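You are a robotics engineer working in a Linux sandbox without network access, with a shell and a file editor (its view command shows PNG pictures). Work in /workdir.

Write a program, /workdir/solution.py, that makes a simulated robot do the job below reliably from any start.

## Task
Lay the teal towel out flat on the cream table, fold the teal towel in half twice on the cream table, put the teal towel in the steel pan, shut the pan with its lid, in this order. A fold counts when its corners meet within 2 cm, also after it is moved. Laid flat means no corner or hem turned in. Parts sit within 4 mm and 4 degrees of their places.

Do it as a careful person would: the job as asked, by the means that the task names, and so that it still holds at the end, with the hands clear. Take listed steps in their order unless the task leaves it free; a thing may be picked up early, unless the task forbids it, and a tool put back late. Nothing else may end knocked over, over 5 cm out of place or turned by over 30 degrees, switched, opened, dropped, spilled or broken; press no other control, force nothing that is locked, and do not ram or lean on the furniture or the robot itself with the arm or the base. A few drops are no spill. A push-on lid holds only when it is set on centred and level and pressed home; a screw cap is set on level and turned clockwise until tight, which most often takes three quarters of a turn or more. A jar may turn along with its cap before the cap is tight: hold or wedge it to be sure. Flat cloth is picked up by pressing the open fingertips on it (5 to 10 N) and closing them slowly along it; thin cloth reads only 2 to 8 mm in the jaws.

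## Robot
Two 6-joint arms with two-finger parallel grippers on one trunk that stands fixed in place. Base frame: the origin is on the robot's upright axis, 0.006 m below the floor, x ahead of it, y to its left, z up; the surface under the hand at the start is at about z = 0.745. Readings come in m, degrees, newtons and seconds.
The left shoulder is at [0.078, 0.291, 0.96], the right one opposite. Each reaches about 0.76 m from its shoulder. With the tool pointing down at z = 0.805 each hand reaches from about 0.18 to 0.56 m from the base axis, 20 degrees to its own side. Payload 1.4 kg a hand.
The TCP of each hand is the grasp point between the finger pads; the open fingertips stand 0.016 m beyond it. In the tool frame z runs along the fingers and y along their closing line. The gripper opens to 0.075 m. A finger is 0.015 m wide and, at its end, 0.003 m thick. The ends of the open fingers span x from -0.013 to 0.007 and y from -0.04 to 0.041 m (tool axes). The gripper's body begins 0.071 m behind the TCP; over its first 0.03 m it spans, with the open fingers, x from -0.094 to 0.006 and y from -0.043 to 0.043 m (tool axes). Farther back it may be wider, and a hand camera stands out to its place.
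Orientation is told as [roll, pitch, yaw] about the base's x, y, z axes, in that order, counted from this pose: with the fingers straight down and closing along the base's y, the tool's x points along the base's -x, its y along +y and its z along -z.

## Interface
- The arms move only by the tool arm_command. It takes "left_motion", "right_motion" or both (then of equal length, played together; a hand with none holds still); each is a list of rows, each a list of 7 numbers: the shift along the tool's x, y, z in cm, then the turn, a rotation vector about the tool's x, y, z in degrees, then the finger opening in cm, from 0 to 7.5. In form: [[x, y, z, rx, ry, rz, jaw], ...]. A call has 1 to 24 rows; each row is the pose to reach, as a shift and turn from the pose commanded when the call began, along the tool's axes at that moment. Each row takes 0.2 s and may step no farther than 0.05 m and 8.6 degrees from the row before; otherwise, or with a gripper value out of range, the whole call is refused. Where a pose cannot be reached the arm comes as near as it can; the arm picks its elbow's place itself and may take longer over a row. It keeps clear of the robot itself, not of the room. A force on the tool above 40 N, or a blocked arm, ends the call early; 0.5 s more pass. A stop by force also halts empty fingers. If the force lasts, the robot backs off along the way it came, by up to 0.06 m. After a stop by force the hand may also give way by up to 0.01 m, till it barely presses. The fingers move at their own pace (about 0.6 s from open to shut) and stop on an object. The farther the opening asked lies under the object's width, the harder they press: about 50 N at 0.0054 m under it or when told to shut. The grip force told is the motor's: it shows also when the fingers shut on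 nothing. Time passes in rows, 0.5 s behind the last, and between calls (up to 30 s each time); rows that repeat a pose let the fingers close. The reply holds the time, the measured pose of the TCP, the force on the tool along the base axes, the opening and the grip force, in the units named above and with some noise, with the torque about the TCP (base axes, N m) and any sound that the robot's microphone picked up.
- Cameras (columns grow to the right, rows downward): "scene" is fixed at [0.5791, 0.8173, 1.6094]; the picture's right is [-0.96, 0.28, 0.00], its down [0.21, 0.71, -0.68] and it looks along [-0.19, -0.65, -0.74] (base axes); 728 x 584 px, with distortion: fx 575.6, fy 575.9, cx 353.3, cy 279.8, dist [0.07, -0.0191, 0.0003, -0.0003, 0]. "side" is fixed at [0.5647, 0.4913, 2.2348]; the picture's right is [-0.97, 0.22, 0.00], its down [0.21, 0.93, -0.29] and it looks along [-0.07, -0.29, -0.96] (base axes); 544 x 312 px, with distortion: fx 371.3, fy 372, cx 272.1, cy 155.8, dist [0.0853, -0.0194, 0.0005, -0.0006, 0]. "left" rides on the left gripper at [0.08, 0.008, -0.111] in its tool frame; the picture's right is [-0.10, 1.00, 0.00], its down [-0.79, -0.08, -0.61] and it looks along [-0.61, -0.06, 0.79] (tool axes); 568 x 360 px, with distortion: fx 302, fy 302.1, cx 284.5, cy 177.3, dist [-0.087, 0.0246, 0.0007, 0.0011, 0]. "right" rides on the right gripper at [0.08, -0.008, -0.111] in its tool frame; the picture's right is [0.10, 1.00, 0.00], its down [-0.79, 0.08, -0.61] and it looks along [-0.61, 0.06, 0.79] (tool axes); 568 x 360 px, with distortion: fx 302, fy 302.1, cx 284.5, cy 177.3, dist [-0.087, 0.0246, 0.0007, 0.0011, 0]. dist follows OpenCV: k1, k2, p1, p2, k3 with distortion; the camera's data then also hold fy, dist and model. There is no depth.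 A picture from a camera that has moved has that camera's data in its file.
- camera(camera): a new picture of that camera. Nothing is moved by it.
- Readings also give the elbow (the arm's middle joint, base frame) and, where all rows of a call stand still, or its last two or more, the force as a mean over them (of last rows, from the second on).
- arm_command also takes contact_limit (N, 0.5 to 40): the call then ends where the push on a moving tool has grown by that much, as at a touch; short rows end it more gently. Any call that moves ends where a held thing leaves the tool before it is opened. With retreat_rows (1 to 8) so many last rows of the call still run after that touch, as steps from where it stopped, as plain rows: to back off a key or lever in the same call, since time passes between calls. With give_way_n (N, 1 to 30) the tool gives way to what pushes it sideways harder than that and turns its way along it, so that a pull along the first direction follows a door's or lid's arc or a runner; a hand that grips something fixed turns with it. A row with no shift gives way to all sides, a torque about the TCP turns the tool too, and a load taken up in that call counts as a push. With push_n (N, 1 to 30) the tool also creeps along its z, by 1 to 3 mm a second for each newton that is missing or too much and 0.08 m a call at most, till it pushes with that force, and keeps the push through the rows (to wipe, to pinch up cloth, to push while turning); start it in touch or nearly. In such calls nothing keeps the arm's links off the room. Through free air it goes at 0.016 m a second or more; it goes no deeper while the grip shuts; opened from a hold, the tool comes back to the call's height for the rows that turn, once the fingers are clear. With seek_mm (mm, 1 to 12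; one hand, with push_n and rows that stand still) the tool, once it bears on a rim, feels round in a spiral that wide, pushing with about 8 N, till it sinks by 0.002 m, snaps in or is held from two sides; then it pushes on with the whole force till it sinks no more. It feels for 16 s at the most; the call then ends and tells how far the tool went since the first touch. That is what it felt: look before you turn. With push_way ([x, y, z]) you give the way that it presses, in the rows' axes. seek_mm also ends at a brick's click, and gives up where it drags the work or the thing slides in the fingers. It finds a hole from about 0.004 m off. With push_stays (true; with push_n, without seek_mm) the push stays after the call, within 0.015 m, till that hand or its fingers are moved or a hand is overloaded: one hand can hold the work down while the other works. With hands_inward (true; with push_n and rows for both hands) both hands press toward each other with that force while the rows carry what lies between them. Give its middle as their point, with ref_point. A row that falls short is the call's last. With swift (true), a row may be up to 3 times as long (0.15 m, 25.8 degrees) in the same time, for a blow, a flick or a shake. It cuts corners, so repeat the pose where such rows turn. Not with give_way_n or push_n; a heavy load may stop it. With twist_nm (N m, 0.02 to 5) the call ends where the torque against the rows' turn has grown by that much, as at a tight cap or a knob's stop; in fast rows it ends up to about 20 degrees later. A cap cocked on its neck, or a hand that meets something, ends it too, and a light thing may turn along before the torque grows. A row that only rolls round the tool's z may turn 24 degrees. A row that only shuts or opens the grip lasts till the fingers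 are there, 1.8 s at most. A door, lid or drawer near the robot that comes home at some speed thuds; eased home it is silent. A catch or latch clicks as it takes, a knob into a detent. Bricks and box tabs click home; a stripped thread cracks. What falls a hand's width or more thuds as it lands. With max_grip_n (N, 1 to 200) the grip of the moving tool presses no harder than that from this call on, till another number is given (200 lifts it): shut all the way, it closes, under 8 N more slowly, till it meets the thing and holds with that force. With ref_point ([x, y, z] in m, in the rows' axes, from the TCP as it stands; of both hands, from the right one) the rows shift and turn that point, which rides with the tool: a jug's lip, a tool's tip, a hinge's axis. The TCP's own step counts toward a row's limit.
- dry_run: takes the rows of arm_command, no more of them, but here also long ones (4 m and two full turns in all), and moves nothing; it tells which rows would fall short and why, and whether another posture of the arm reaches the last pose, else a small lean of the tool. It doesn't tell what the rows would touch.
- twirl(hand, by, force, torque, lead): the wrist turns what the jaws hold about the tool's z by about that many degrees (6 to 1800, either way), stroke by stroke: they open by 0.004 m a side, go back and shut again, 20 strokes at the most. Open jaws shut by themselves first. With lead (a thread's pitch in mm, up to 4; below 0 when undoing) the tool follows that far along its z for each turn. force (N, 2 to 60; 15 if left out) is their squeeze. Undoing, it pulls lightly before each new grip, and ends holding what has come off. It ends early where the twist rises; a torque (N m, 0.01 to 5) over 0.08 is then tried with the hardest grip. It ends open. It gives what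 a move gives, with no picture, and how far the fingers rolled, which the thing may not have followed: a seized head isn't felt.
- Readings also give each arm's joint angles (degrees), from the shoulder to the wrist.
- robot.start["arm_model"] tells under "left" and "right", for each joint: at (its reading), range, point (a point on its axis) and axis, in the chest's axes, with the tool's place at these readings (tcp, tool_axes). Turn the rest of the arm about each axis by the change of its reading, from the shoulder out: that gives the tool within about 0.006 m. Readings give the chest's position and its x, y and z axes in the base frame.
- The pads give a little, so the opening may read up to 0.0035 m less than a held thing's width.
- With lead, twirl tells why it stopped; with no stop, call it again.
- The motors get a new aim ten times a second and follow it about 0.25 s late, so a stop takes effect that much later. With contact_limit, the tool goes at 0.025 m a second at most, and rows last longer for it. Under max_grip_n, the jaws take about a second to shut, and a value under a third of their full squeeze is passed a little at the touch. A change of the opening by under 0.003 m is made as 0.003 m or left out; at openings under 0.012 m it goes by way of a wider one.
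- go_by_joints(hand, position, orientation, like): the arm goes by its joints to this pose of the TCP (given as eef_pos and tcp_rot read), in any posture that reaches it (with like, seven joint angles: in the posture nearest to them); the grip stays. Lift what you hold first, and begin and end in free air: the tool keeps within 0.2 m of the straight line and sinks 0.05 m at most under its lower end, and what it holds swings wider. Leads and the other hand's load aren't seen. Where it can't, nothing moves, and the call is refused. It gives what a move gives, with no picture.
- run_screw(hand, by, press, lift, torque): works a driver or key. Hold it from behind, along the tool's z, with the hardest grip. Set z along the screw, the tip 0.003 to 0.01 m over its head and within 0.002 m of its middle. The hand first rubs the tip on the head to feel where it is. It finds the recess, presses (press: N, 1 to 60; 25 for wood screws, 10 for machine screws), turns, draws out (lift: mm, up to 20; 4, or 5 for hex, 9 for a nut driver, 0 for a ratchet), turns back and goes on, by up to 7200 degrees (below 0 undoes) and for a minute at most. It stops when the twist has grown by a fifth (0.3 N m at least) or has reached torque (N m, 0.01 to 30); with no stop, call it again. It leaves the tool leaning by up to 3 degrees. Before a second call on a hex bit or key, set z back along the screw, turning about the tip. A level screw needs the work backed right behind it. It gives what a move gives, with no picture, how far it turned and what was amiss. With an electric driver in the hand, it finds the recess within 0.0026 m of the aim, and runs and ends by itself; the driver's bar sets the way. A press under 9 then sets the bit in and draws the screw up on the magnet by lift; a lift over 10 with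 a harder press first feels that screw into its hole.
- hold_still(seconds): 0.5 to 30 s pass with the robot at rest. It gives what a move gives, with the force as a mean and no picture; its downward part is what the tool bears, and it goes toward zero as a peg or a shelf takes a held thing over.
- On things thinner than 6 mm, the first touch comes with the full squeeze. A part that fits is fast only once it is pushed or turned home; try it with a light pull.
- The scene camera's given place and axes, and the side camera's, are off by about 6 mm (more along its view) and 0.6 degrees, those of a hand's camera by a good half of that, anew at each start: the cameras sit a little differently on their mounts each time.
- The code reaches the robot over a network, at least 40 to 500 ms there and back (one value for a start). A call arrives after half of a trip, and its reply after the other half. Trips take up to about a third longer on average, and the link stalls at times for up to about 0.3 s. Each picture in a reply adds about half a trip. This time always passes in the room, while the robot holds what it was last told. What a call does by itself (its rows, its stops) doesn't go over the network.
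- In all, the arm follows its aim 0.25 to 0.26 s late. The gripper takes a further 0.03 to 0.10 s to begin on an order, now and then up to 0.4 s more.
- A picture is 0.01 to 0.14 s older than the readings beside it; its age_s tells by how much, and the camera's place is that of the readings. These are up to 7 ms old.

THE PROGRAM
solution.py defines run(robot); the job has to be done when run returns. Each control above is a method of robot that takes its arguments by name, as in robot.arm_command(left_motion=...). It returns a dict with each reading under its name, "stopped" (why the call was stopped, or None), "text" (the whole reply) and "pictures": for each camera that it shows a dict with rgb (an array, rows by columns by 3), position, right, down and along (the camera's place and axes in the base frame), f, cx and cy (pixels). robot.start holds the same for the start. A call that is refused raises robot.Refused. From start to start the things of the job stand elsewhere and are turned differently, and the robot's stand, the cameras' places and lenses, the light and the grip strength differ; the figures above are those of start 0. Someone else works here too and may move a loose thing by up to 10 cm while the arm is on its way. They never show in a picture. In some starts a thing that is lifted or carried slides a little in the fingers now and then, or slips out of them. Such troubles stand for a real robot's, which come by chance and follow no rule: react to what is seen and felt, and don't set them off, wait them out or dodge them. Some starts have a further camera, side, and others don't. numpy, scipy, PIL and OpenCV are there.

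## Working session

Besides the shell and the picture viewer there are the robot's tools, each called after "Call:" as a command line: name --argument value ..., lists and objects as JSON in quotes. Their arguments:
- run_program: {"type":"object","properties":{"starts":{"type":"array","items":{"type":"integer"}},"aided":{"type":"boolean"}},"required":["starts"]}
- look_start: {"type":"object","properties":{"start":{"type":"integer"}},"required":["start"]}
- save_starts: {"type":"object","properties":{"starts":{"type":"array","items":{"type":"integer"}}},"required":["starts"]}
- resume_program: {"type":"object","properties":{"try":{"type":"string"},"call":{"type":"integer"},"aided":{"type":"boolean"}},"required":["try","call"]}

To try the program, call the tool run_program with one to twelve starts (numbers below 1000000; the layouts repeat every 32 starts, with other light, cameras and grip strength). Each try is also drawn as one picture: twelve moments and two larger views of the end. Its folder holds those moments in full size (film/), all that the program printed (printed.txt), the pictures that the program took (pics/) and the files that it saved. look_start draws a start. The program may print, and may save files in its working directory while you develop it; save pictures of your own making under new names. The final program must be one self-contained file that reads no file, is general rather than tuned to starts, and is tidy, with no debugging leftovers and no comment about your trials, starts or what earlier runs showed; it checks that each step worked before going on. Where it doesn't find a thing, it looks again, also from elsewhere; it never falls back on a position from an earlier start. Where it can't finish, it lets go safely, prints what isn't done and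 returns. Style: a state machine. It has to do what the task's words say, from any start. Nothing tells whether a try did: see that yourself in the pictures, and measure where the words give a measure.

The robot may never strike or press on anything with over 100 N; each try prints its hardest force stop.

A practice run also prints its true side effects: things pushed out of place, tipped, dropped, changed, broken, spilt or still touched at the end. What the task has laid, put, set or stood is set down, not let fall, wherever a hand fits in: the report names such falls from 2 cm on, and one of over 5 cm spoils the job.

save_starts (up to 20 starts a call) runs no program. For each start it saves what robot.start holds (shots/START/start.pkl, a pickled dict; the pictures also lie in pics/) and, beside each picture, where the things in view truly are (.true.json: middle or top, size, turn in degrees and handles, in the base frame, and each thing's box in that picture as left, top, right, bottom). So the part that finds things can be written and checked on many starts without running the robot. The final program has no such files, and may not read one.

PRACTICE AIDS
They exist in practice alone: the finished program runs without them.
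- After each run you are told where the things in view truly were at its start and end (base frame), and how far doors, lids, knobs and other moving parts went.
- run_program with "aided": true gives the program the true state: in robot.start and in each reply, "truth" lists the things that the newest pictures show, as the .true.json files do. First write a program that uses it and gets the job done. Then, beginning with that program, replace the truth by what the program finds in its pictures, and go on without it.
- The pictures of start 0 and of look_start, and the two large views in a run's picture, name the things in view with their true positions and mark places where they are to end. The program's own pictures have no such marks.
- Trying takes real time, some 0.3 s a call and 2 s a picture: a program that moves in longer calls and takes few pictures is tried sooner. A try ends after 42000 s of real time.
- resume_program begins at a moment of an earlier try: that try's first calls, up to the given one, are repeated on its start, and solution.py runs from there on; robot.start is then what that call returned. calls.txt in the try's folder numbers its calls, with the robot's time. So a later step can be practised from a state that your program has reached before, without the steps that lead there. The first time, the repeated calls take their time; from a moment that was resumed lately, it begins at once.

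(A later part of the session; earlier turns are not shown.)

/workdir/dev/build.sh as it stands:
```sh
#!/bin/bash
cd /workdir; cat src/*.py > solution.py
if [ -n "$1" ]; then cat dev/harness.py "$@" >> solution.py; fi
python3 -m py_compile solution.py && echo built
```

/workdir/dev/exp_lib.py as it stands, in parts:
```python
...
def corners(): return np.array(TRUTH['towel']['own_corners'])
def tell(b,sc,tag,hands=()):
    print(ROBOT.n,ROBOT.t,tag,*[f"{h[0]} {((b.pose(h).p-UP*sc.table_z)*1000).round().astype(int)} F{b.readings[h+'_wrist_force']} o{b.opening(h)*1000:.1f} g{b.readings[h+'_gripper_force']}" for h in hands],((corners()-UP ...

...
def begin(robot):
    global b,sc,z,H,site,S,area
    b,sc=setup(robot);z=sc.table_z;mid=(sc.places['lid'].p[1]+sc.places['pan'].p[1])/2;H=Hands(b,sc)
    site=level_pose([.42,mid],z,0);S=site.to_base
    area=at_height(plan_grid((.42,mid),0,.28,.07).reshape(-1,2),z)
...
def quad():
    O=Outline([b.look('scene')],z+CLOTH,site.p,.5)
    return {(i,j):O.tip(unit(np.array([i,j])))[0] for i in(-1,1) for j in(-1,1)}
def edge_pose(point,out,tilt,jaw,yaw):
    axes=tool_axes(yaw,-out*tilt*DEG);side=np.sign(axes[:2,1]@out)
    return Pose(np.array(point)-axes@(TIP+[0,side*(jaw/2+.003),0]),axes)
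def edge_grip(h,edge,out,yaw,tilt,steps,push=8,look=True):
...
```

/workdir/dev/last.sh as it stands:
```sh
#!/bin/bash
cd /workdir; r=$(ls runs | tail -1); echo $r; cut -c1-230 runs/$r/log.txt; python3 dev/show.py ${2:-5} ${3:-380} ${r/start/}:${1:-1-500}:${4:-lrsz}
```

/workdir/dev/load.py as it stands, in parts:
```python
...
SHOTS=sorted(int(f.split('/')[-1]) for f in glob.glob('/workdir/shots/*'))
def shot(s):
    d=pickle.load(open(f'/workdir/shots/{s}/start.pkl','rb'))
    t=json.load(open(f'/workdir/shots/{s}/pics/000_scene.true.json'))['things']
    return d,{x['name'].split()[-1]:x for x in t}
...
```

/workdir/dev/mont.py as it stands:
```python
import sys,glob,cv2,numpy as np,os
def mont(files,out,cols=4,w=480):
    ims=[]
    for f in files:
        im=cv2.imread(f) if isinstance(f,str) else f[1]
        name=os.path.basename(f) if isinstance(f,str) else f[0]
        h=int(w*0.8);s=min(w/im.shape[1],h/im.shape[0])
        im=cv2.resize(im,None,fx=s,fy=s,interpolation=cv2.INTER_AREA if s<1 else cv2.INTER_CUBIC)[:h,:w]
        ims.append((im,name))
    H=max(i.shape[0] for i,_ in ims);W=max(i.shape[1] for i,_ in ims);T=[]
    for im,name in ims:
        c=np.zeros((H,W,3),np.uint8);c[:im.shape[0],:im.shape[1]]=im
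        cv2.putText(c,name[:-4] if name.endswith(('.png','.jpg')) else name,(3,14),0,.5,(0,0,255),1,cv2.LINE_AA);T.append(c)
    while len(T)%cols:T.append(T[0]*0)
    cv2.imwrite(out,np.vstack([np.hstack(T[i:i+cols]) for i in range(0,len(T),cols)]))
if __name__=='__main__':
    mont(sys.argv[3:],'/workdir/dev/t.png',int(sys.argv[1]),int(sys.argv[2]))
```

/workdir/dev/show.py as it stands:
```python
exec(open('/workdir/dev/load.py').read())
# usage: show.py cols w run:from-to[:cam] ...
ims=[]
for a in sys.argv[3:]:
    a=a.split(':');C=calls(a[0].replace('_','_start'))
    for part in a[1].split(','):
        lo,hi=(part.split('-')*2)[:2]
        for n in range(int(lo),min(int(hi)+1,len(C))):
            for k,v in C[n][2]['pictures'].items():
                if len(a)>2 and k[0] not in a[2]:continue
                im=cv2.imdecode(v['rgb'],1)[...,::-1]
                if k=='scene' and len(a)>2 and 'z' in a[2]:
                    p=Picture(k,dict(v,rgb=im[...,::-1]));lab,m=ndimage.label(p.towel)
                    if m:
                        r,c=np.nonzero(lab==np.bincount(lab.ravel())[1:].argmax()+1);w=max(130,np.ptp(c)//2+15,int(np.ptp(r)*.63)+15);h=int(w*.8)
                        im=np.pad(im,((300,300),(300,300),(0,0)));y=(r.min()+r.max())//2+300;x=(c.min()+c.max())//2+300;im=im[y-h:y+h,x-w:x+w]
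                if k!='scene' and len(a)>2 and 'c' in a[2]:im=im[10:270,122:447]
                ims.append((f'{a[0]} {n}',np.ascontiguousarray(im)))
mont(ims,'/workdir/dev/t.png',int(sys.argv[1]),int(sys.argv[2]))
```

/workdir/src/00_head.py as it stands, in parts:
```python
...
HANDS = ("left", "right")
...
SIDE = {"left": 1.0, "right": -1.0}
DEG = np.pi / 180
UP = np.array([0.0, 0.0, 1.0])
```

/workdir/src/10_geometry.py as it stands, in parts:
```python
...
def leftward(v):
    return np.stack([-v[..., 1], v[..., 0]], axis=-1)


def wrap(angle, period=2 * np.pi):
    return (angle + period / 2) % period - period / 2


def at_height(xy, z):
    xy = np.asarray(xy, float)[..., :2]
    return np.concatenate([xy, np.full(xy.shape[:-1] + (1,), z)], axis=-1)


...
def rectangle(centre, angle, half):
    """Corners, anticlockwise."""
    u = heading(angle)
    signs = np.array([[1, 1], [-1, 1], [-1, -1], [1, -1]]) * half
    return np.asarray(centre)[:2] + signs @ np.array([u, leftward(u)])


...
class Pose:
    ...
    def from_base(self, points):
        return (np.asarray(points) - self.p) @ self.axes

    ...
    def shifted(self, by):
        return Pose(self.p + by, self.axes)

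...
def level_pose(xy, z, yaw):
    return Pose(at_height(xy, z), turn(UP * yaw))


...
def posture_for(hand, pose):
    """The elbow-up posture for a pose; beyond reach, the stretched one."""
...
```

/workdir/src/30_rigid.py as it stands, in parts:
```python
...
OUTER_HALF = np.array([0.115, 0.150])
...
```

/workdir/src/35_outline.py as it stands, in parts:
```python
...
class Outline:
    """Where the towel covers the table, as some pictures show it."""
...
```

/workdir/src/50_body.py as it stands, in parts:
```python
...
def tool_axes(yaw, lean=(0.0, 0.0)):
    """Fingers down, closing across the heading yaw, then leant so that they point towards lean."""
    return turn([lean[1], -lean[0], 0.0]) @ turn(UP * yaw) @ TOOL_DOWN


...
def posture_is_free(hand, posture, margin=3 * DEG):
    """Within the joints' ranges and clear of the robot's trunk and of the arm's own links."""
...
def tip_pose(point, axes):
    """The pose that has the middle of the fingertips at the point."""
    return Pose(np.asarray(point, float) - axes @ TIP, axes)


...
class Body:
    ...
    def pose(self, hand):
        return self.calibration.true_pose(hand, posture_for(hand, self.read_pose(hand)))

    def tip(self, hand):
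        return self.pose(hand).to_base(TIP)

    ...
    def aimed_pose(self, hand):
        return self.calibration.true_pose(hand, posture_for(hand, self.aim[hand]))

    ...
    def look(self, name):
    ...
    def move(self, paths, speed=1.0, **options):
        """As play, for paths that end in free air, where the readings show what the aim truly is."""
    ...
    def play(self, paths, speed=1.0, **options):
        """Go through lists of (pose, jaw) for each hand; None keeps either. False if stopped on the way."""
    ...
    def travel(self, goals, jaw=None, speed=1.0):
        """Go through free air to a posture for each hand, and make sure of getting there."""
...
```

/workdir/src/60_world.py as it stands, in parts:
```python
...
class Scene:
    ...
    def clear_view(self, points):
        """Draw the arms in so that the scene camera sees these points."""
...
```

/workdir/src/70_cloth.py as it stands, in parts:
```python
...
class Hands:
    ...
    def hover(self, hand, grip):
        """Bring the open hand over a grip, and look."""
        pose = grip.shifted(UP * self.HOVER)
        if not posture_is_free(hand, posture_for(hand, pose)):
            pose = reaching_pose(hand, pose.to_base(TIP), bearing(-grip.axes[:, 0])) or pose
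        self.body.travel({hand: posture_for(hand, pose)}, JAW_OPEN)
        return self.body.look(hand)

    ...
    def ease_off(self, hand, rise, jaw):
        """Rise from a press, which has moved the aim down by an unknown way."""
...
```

View /workdir/dev/t.png

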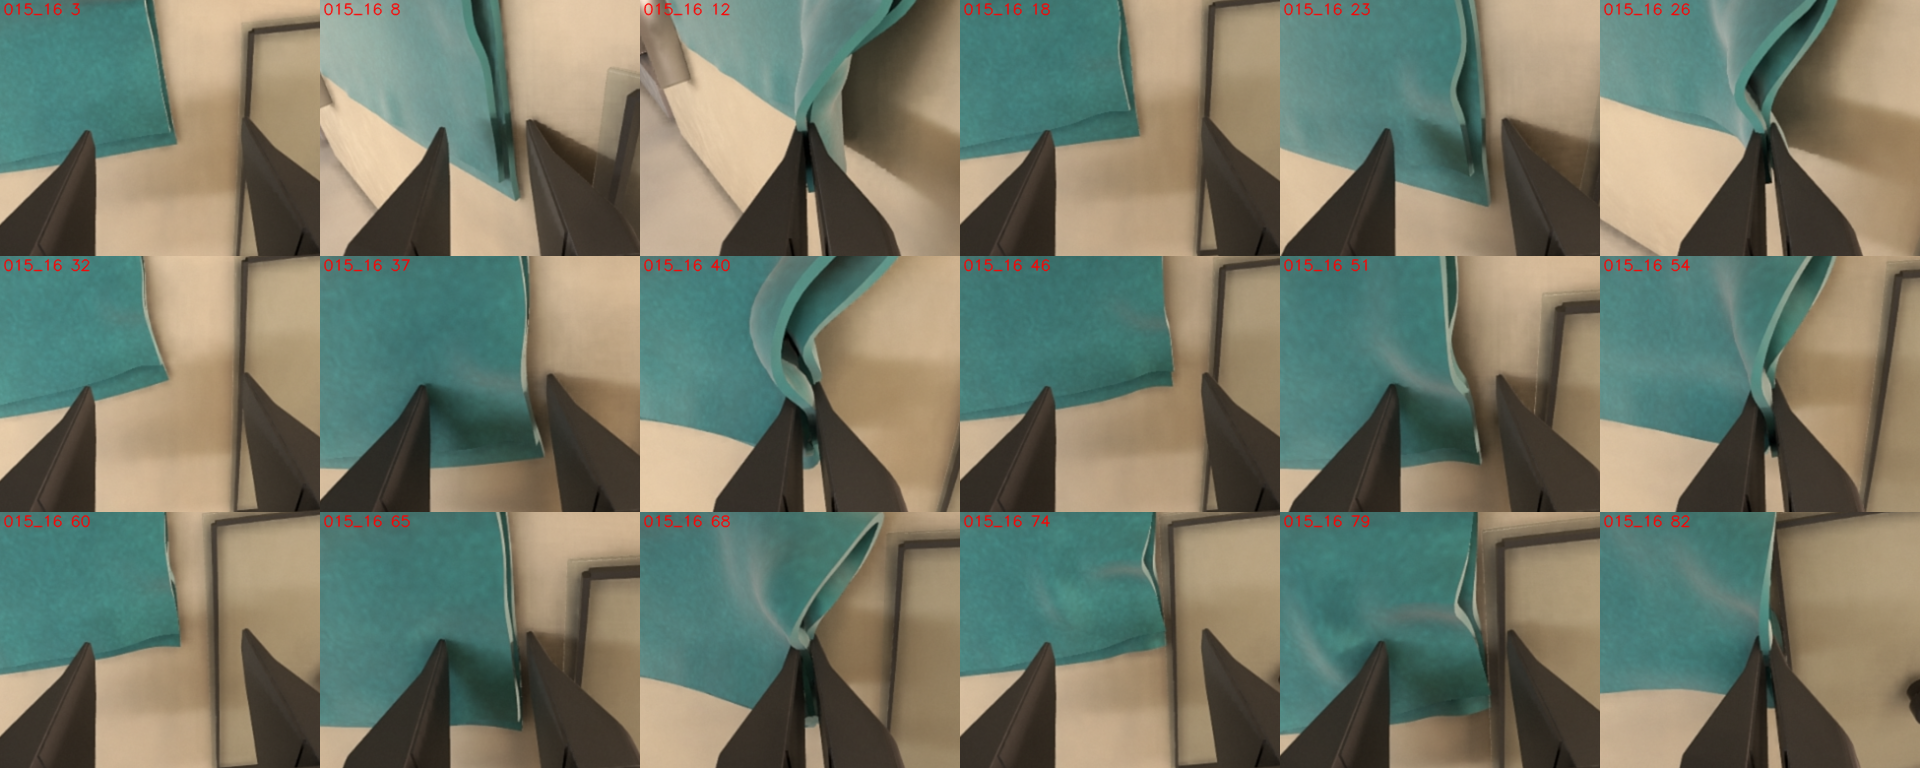

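```bash
cd /workdir
cat > dev/t5.py <<'E'
exec(open('/workdir/dev/load.py').read())
for s in SHOTS[:32]:
    d,t=shot(s);T=t['table'];yaw=wrap((T['yaw']+90)*DEG,np.pi);F=level_pose([0,0],0,yaw)
    R=lambda x:F.from_base(at_height(rectangle(x['centre'],x['yaw']*DEG,OUTER_HALF),0));c=F.from_base(T['top'])
    print(f"{s}: yaw{yaw/DEG:.0f} near{c[0]-.35:.2f} pan{R(t['pan'])[:,1].max():.2f} lid{R(t['lid'])[:,1].min():.2f}/{c[1]+.64-.235:.2f}",end=' | ' if s%3<2 else '\n')
E
python3 dev/t5.py
cat >> dev/exp_lib.py <<'E'
def fold(hands,out,yaws,steps,speed=.5):
    # steps: per hand list of (xy, height, tilt)
    paths={h:[] for h in hands}
    for h in hands:
        K=np.array([np.r_[xy,hh,t] for xy,hh,t in steps[h]]);K=np.vstack([np.linspace(a,c,4)[1:] for a,c in zip(K,K[1:])])
        paths[h]=[(tip_pose(at_height(k[:2],z+k[2]),tool_axes(yaws[h],-out*k[3]*DEG)),None) for k in K]
        bad=[i for i,(p,_) in enumerate(paths[h]) if not posture_is_free(h,posture_for(h,p),0)]
        if bad:print('not free',h,bad)
    return b.move(paths,speed)
def release(hands,out,jaw=.02,back=.04):
    P={}
    for h in hands:
        p=b.aimed_pose(h);y=p.axes[:,1]*np.sign(p.axes[2,1]);p=p.shifted(y*jaw/2)
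        P[h]=[(p,jaw),(None,jaw),(p.shifted(at_height(out*back,0)),jaw),(p.shifted(at_height(out*back,.07)),jaw)]
    b.move(P,.25)
E
cat > dev/exp_c.py <<'E'
@logged
def run(robot):
    begin(robot);Q=quad();out=np.array([-1.,0]);yaws={h:-SIDE[h]*np.pi/2 for h in HANDS};SC=[(-.012,.03),(.025,.03),(.025,0)]
    st={}
    for h in HANDS:
        s=int(SIDE[h]);e=Q[-1,s]-[-.002,s*.022];edge_grip(h,e,out,yaws[h],20,SC);H.ease_off(h,.015,0);b.look(h);tell(b,sc,'up',[h])
        a=b.tip(h)[:2];f=Q[1,s]-[0,s*.022];st[h]=[(a,.02,20),(a+[.02,0],.09,10),([a[0]+.01,f[1]],.15,0)]
    fold(HANDS,out,yaws,st);[b.look(h) for h in HANDS+('scene',)];tell(b,sc,'high',HANDS)
    for h,k in zip(HANDS,(3,2)):
        f=corners()[k,:2]-[.025,SIDE[h]*.022];st[h]=[st[h][-1],(f-[.07,0],.09,-10),(f-[.025,0],.045,-20),(f,.012,-30)]
    fold(HANDS,out,yaws,st);[b.look(h) for h in HANDS];tell(b,sc,'down',HANDS)
    release(HANDS,-out);[b.look(h) for h in HANDS]
    sc.clear_view(area);Q=quad();tell(b,sc,'laid')
    h='left';out=np.array([0,1.]);e=corners()[0,:2]-[.045,0];edge_grip(h,e,out,0,35,SC);H.ease_off(h,.015,0);b.look(h);tell(b,sc,'up',[h])
    a=b.tip(h)[:2];st={h:[(a,.02,35),(a,.11,20),(a+[0,.07],.22,0)]};fold([h],out,{h:0},st);b.look(h);b.look('scene');tell(b,sc,'high',[h])
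    f=corners()[1,:2]-[.045,-.025];st[h]=[st[h][-1],(f+[0,.12],.14,-10),(f+[0,.04],.06,-20),(f,.02,-25)]
    fold([h],out,{h:0},st);b.look(h);tell(b,sc,'down',[h]);release([h],-out);b.look(h)
    sc.clear_view(area);Q=quad();tell(b,sc,'laid')
E
dev/build.sh dev/state.py dev/exp_lib.py dev/exp_c.py
```

```text
0: yaw-1 near0.19 pan-0.07 lid0.24/0.49 | 1: yaw-6 near0.12 pan-0.07 lid0.27/0.47 | 2: yaw3 near0.13 pan-0.15 lid0.29/0.42
3: yaw6 near0.13 pan-0.14 lid0.19/0.43 | 4: yaw-2 near0.17 pan-0.11 lid0.25/0.44 | 5: yaw-10 near0.15 pan-0.15 lid0.19/0.42
6: yaw3 near0.19 pan-0.18 lid0.37/0.49 | 7: yaw-14 near0.15 pan-0.19 lid0.20/0.39 | 8: yaw6 near0.17 pan-0.19 lid0.14/0.36
9: yaw-48 near0.13 pan-0.14 lid0.32/0.50 | 10: yaw-6 near0.26 pan-0.13 lid0.30/0.52 | 11: yaw-9 near0.13 pan-0.21 lid0.08/0.34
12: yaw1 near0.16 pan-0.16 lid0.17/0.41 | 13: yaw-13 near0.14 pan-0.25 lid0.12/0.33 | 14: yaw3 near0.29 pan-0.19 lid0.14/0.40
15: yaw-5 near0.12 pan-0.14 lid0.17/0.40 | 16: yaw1 near0.15 pan-0.22 lid0.30/0.37 | 17: yaw-9 near0.13 pan-0.10 lid0.28/0.47
18: yaw-12 near0.18 pan-0.28 lid0.10/0.32 | 19: yaw-2 near0.26 pan-0.15 lid0.29/0.48 | 20: yaw14 near0.13 pan-0.18 lid0.14/0.37
21: yaw-3 near0.25 pan-0.17 lid0.26/0.46 | 22: yaw6 near0.17 pan-0.24 lid0.09/0.31 | 23: yaw0 near0.12 pan-0.29 lid0.25/0.35
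24: yaw-6 near0.20 pan-0.24 lid0.11/0.36 | 25: yaw14 near0.19 pan0.02 lid0.45/0.62 | 26: yaw1 near0.18 pan-0.32 lid0.27/0.33
27: yaw-9 near0.26 pan-0.14 lid0.43/0.53 | 28: yaw13 near0.16 pan-0.40 lid-0.05/0.19 | 29: yaw10 near0.27 pan-0.21 lid0.22/0.40
30: yaw8 near0.14 pan-0.31 lid0.16/0.34 | 31: yaw-3 near0.14 pan-0.19 lid0.15/0.39 | built
```

Call:
resume_program --try "010_start16" --call 160 --aided true

```text
start 16: the program ran to its end; ended at 334 s after 52 calls; force stops 1, the hardest at 47 N; side effects: none; picture: runs/016_start16/film.png
truly, at the start (base frame, m): teal towel middle [0.424, -0.037, 0.768], its own corners [[0.522, -0.009, 0.749], [0.395, -0.115, 0.747], [0.477, -0.102, 0.764], [0.356, 0.097, 0.748]], 25% lying open; cream table top [0.504, -0.022, 0.745], turned -89.0 degrees; steel pan top [0.384, -0.343, 0.749], turned 87.0 degrees; steel pan middle [0.384, -0.343, 0.775], turned 87.0 degrees; clear pan lid middle [0.496, 0.428, 0.765], turned -89.0 degrees
truly, at the end (base frame, m): teal towel middle [0.446, 0.037, 0.748], its own corners [[0.312, 0.269, 0.749], [0.292, -0.174, 0.753], [0.58, -0.197, 0.748], [0.605, 0.246, 0.749]], 100% lying open; cream table top [0.504, -0.022, 0.745], turned -89.0 degrees; steel pan top [0.343, -0.43, 0.749], turned 88.0 degrees; steel pan middle [0.343, -0.43, 0.775], turned 88.0 degrees; clear pan lid middle [0.496, 0.428, 0.765], turned -89.0 degrees
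```

```bash
cd /workdir; dev/last.sh 3-200 5 380 | grep -v pressed
```

```text
016_start16
   finger z [ 8.91  -0.307 -0.242]
10 277.1 up l [334 239  32] F[0.9, -2.5, -2.9] o0.0 g14.2 [[329, 264, 3], [272, -174, 8], [561, -196, 3], [578, 251, 3]] 0.96
   finger z [8.312 2.55  3.966]
18 290.7 up r [ 325 -157   35] F[-0.1, -0.1, -1.4] o0.0 g38.7 [[308, 263, 3], [289, -175, 8], [561, -196, 3], [578, 251, 3]] 0.97
22 293.1 high l [352 236 170] F[-3.9, 2.0, -1.7] o0.0 g14.1 r [ 343 -174  167] F[1.5, 1.9, -1.8] o0.0 g38.7 [[308, 263, 3], [289, -175, 8], [561, -196, 3], [578, 251, 3]] 0.97
not free left [4, 5, 6, 7, 8]
not free right [4, 5, 6, 7, 8]
25 298.0 down l [513 238  12] F[-6.6, -3.1, 25.0] o0.0 g14.0 r [ 504 -182   12] F[-8.0, 1.5, 26.0] o0.0 g38.3 [[298, 263, 4], [287, -175, 8], [565, -195, 3], [589, 247, 4]] 0.99
   STOP 26 stopped in row 9 (left hand): the force on the tool passed its limit at 47 N (the readings are from after the stop); the commanded pose is now the measured one
31 306.3 laid [[312, 269, 4], [292, -174, 8], [580, -197, 3], [605, 246, 4]] 1.0
   finger z [-1.09   2.825  5.816]
42 318.1 up l [258 277  58] F[1.0, 0.9, -1.6] o0.0 g38.8 [[312, 269, 4], [292, -174, 8], [580, -197, 3], [605, 246, 4]] 1.0
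not free left [0]
45 320.9 high l [258 337 239] F[-0.5, -1.2, -2.2] o0.0 g38.8 [[312, 269, 4], [292, -174, 8], [580, -197, 3], [605, 246, 4]] 1.0
not free left [4, 5, 6, 7, 8]
48 327.7 down l [235 -83  19] F[-0.3, 1.6, 0.9] o0.0 g38.8 [[312, 269, 4], [292, -174, 8], [580, -197, 3], [605, 246, 4]] 1.0
52 334.0 laid [[312, 269, 4], [292, -174, 8], [580, -197, 3], [605, 246, 4]] 1.0
real 96 cpu 1
```

View /workdir/dev/t.png

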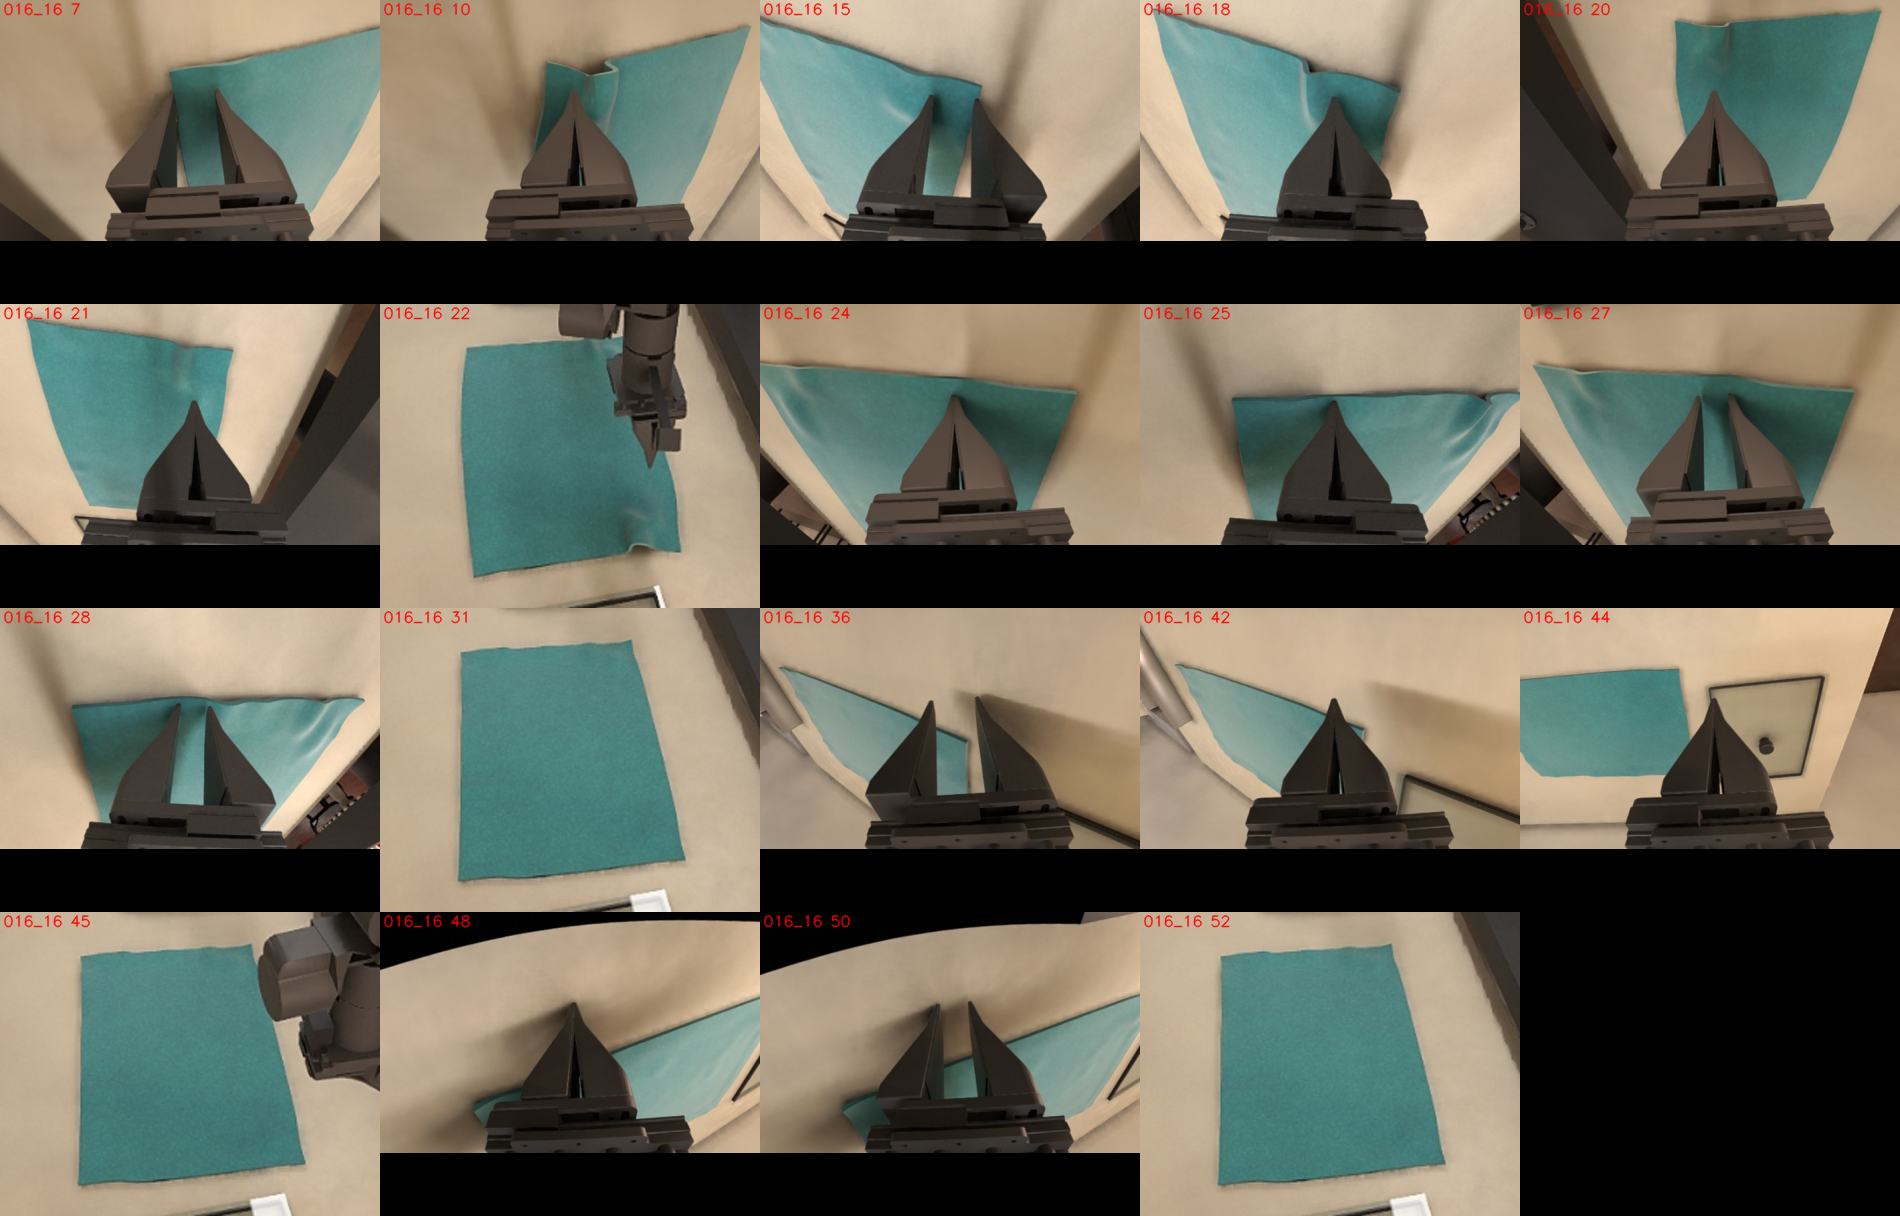

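```bash
cd /workdir && cat > dev/exp_c.py <<'E'
@logged
def run(robot):
    begin(robot);h='left'
    for e,out,tilt,push in (((.32,.255),(0,1),50,6),((.36,.255),(0,1),35,6),((.40,.255),(0,1),20,6),((.44,.255),(0,1),35,12),((.29,.2),(-1,0),20,6),((.3,.12),(-1,0),35,6),((.3,.16),(-1,0),12,6)):
        e=np.array(e);out=np.array(out,float);yaw=0 if out[1] else -np.pi/2
        p=H.hover(h,tip_pose(at_height(e,z),tool_axes(yaw)));c=Outline([p],z+.003,e,.15).cells;c=c[abs((c-e)@leftward(out))<.008];e=e+out*((c-e)@out).max();print(tilt,push,e)
        g=edge_grip(h,e,out,yaw,tilt,[(-.025,.06),(.022,.03),(.025,0)],push,False);H.ease_off(h,.04,0);b.look(h);tell(b,sc,'up',[h])
        b.move({h:[(g.shifted(UP*.006),0)]},.4);release([h],out,back=.03)
E
dev/build.sh dev/state.py dev/exp_lib.py dev/exp_c.py
```

```text
built
```

Call:
resume_program --try "010_start16" --call 160 --aided true

```text
start 16: the program ran to its end; ended at 392 s after 81 calls; force stops 3, the hardest at 40 N; side effects: none; picture: runs/017_start16/film.png
truly, at the start (base frame, m): teal towel middle [0.424, -0.037, 0.768], its own corners [[0.522, -0.009, 0.749], [0.395, -0.115, 0.747], [0.477, -0.102, 0.764], [0.356, 0.097, 0.748]], 25% lying open; cream table top [0.504, -0.022, 0.745], turned -89.0 degrees; steel pan top [0.384, -0.343, 0.749], turned 87.0 degrees; steel pan middle [0.384, -0.343, 0.775], turned 87.0 degrees; clear pan lid middle [0.496, 0.428, 0.765], turned -89.0 degrees
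truly, at the end (base frame, m): teal towel middle [0.427, 0.041, 0.748], its own corners [[0.28, 0.255, 0.749], [0.271, -0.17, 0.753], [0.567, -0.186, 0.748], [0.563, 0.262, 0.748]], 97% lying open; cream table top [0.504, -0.022, 0.745], turned -89.0 degrees; steel pan top [0.384, -0.343, 0.749], turned 87.0 degrees; steel pan middle [0.384, -0.343, 0.775], turned 87.0 degrees; clear pan lid middle [0.496, 0.428, 0.765], turned -89.0 degrees
```

```bash
cd /workdir; dev/last.sh 3-200 7 270 lc | grep -v pressed | cut -c1-100
```

```text
017_start16
50 6 [0.32  0.255]
   finger z [ 3.078  0.387 -0.486]
   STOP 8 stopped in row 10 (left hand): the force on the tool passed its limit at 40 N (the reading
11 278.0 up l [328 253  54] F[1.2, 1.1, -1.4] o0.0 g25.2 [[288, 259, 4], [272, -174, 8], [561, -196,
35 6 [0.36  0.253]
   finger z [ 2.205  0.015 -1.605]
22 295.9 up l [360 229  55] F[1.4, -0.5, -1.7] o3.7 g50.4 [[315, 258, 18], [272, -174, 8], [564, -19
20 6 [0.4   0.253]
   finger z [ 1.794 -0.427 -2.065]
33 313.0 up l [403 230  55] F[0.5, 0.2, -0.6] o4.2 g50.0 [[296, 268, 3], [272, -174, 8], [567, -189,
35 12 [0.44  0.263]
   finger z [ 0.968 -0.79  -2.201]
   STOP 42 stopped in row 10 (left hand): the force on the tool passed its limit at 40 N (the readin
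45 331.2 up l [450 260  43] F[1.4, 0.1, -0.2] o0.0 g31.6 [[283, 269, 6], [273, -174, 8], [567, -186,
20 6 [0.282 0.2  ]
   finger z [ 1.835 -0.09  -1.516]
   STOP 54 stopped in row 10 (left hand): the force on the tool passed its limit at 40 N (the readin
57 354.4 up l [298 208  66] F[-0.4, -0.4, -2.7] o2.5 g41.7 [[287, 266, 35], [271, -171, 8], [567, -1
35 6 [0.28 0.12]
   finger z [ 0.897 -1.006 -1.084]
68 371.7 up l [303 122  59] F[-0.5, 0.5, -1.2] o0.0 g17.7 [[281, 259, 4], [271, -170, 8], [567, -186
12 6 [0.29 0.16]
   finger z [-0.453 -0.595 -1.641]
79 388.4 up l [327 155  59] F[-0.7, 1.1, -1.3] o2.5 g50.0 [[291, 216, 3], [271, -170, 8], [567, -186
real 164 cpu 1
```

View /workdir/dev/t.png

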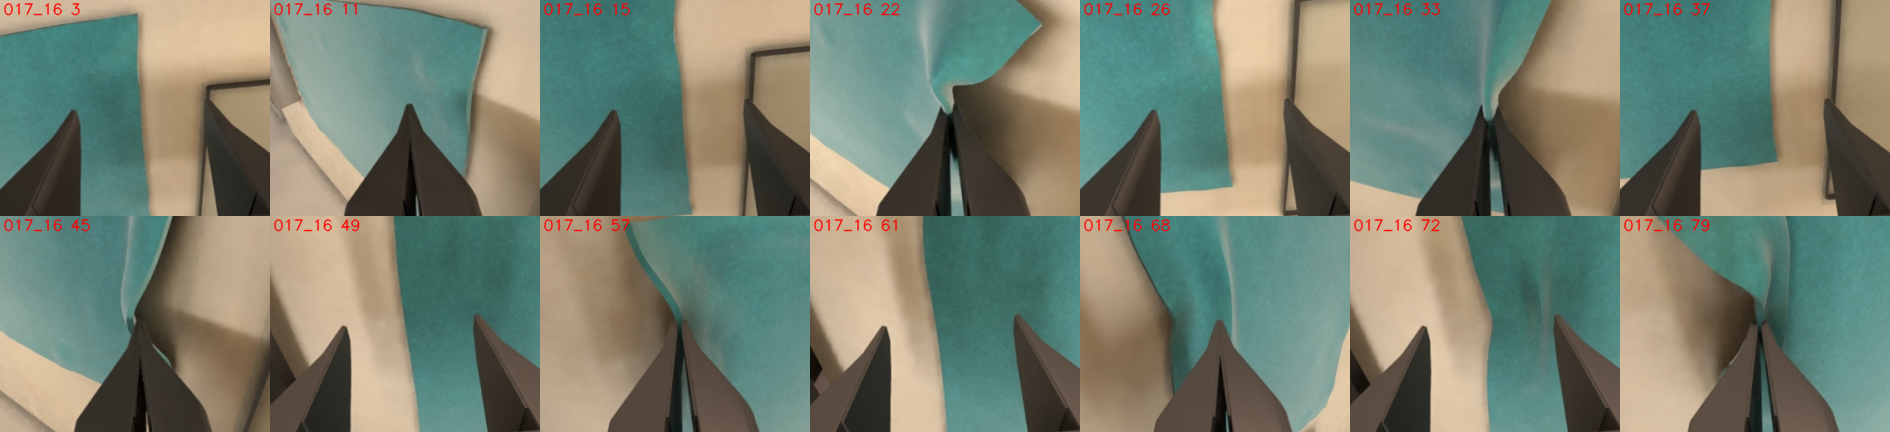

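```bash
cd /workdir
cat >> dev/exp_lib.py <<'E'
def light_grip(h,edge,out,yaw,tilt,steps,deep=.006):
    P=lambda d,j:edge_pose(at_height(edge-out*d,z-deep),out,tilt,j,yaw)
    g=P(*steps[0]);j=steps[0][1];b.travel({h:posture_for(h,g.shifted(UP*.07))},j);b.move({h:[(g.shifted(UP*.025),j)]});b.play({h:[(g,j)]},.2)
    print('   finger z',(b.pose(h).p-g.p-UP*deep)*1000)
    for a,c in zip(steps,steps[1:]):
        rows=[(P(d,j),j) for d,j in np.linspace(a,c,9)[1:]];b.play({h:rows+[(None,None)]},max_grip_n=40);tell(b,sc,'slid',[h]);print('   finger z',(b.pose(h).p-rows[-1][0].p-UP*deep)*1000);b.look(h)
    b.move({h:[(rows[-1][0].shifted(UP*.03),0)]},.4)
    return rows[-1][0]
E
cat > dev/exp_c.py <<'E'
@logged
def run(robot):
    begin(robot)
    h='left';out=np.array([0,1.]);e=corners()[0,:2]-[.05,0]
    if VAR==0:light_grip(h,e,out,0,35,[(-.015,.045),(.025,.045),(.025,0)])
    else:edge_grip(h,e,out,0,12,[(-.012,.055),(.016,0)],7);H.ease_off(h,.015,0)
    b.look(h);tell(b,sc,'up',[h])
    a=b.tip(h)[:2];st={h:[(a,.025,(35,12)[VAR]),(a,.11,15),(a+[-.03,.07],.2,0)]};fold([h],out,{h:0},st);b.look('scene');tell(b,sc,'high',[h])
    f=corners()[1,:2]-[.05,-.025];st[h]=[st[h][-1],(f+[0,.12],.13,-10),(f+[0,.04],.06,-20),(f,.02,-25)]
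    fold([h],out,{h:0},st);b.look(h);tell(b,sc,'down',[h]);release([h],-out);b.look(h)
    sc.clear_view(area);Q=quad();tell(b,sc,'laid')
E
echo "VAR=0" > dev/var.py; dev/build.sh dev/state.py dev/var.py dev/exp_lib.py dev/exp_c.py
```

```text
built
```

Call:
resume_program --try "012_start16" --call 192 --aided true

```text
start 16: the program ran to its end; ended at 335 s after 19 calls; force stops 1, the hardest at 49 N; side effects: none; picture: runs/018_start16/film.png
truly, at the start (base frame, m): teal towel middle [0.424, -0.037, 0.768], its own corners [[0.522, -0.009, 0.749], [0.395, -0.115, 0.747], [0.477, -0.102, 0.764], [0.356, 0.097, 0.748]], 25% lying open; cream table top [0.504, -0.022, 0.745], turned -89.0 degrees; steel pan top [0.384, -0.343, 0.749], turned 87.0 degrees; steel pan middle [0.384, -0.343, 0.775], turned 87.0 degrees; clear pan lid middle [0.496, 0.428, 0.765], turned -89.0 degrees
truly, at the end (base frame, m): teal towel middle [0.392, 0.116, 0.758], its own corners [[0.527, 0.172, 0.752], [0.456, -0.044, 0.747], [0.501, 0.056, 0.748], [0.454, 0.156, 0.764]], 37% lying open; cream table top [0.504, -0.022, 0.745], turned -89.0 degrees; steel pan top [0.384, -0.343, 0.749], turned 87.0 degrees; steel pan middle [0.384, -0.343, 0.775], turned 87.0 degrees; clear pan lid middle [0.496, 0.428, 0.765], turned -89.0 degrees
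```

```bash
cd /workdir && echo "VAR=1" > dev/var.py; dev/build.sh dev/state.py dev/var.py dev/exp_lib.py dev/exp_c.py
```

```text
built
```

Call:
resume_program --try "012_start16" --call 192 --aided true

```text
start 16: the program ran to its end; ended at 340 s after 18 calls; force stops 1, the hardest at 47 N; side effects: none; picture: runs/019_start16/film.png
truly, at the start (base frame, m): teal towel middle [0.424, -0.037, 0.768], its own corners [[0.522, -0.009, 0.749], [0.395, -0.115, 0.747], [0.477, -0.102, 0.764], [0.356, 0.097, 0.748]], 25% lying open; cream table top [0.504, -0.022, 0.745], turned -89.0 degrees; steel pan top [0.384, -0.343, 0.749], turned 87.0 degrees; steel pan middle [0.384, -0.343, 0.775], turned 87.0 degrees; clear pan lid middle [0.496, 0.428, 0.765], turned -89.0 degrees
truly, at the end (base frame, m): teal towel middle [0.385, 0.147, 0.758], its own corners [[0.426, 0.213, 0.773], [0.466, 0.024, 0.747], [0.461, 0.02, 0.753], [0.413, 0.205, 0.777]], 28% lying open; cream table top [0.504, -0.022, 0.745], turned -89.0 degrees; steel pan top [0.384, -0.343, 0.749], turned 87.0 degrees; steel pan middle [0.384, -0.343, 0.775], turned 87.0 degrees; clear pan lid middle [0.496, 0.428, 0.765], turned -89.0 degrees
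```

```bash
cd /workdir && cat runs/018*/log.txt runs/019*/log.txt | cut -c1-200; python3 dev/show.py 5 380 018_16:6-100:lsz 019_16:6-100:lsz
```

```text
   finger z [ 1.395  2.064 -1.083]
5 315.3 slid l [400 227  26] F[0.9, 1.2, 1.3] o44.9 g0.3 [[443, 248, 3], [454, -180, 2], [447, -185, 7], [431, 240, 11]] 0.49
   finger z [ 5.827  4.18  -1.331]
7 317.8 slid l [395 233  19] F[-1.1, -1.1, 4.0] o4.0 g50.1 [[428, 245, 3], [454, -180, 2], [447, -185, 7], [425, 226, 15]] 0.49
   finger z [ 1.319 -8.304  4.061]
10 318.9 up l [393 238  39] F[2.0, 0.5, -1.3] o3.6 g49.8 [[426, 246, 15], [454, -180, 2], [447, -185, 7], [424, 231, 34]] 0.49
12 321.9 high l [364 294 213] F[0.6, -0.4, -2.1] o2.7 g49.6 [[432, 381, 19], [445, -59, 2], [447, -41, 8], [394, 290, 209]] 0.45
not free left [5, 6, 7, 8]
14 327.4 down l [377  11  18] F[-6.0, 8.9, 22.8] o3.7 g50.0 [[527, 168, 8], [449, -60, 2], [452, -40, 8], [409, 9, 22]] 0.39
   STOP 15 stopped in row 8 (left hand): the force on the tool passed its limit at 49 N (the readings are from after the stop); the commanded pose is now the measured one
19 335.0 laid [[527, 172, 7], [456, -44, 2], [501, 56, 3], [454, 156, 19]] 0.37
real 64 cpu 1
6 314.1 pressed l [397 247  20] F[-1.0, 0.5, 4.0] o54.8 g0.0 [[447, 260, 3], [454, -180, 2], [447, -185, 7], [430, 255, 10]] 0.5
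   finger z [ 3.164  1.706 -2.167]
9 323.6 up l [398 241  29] F[-2.9, -1.0, -0.1] o5.5 g46.6 [[431, 254, 24], [458, -173, 2], [453, -177, 8], [426, 239, 32]] 0.49
11 326.6 high l [368 306 211] F[0.1, -0.2, -0.7] o5.4 g45.8 [[404, 318, 208], [472, -2, 2], [467, -7, 8], [396, 303, 215]] 0.38
not free left [6, 7, 8]
13 331.9 down l [412  48  22] F[-3.5, 5.3, 21.2] o4.7 g42.0 [[446, 58, 35], [469, -9, 2], [463, -13, 7], [443, 45, 29]] 0.28
   STOP 14 stopped in row 8 (left hand): the force on the tool passed its limit at 47 N (the readings are from after the stop); the commanded pose is now the measured one
18 339.4 laid [[426, 213, 28], [466, 24, 2], [461, 20, 8], [413, 205, 32]] 0.28
real 79 cpu 1
```

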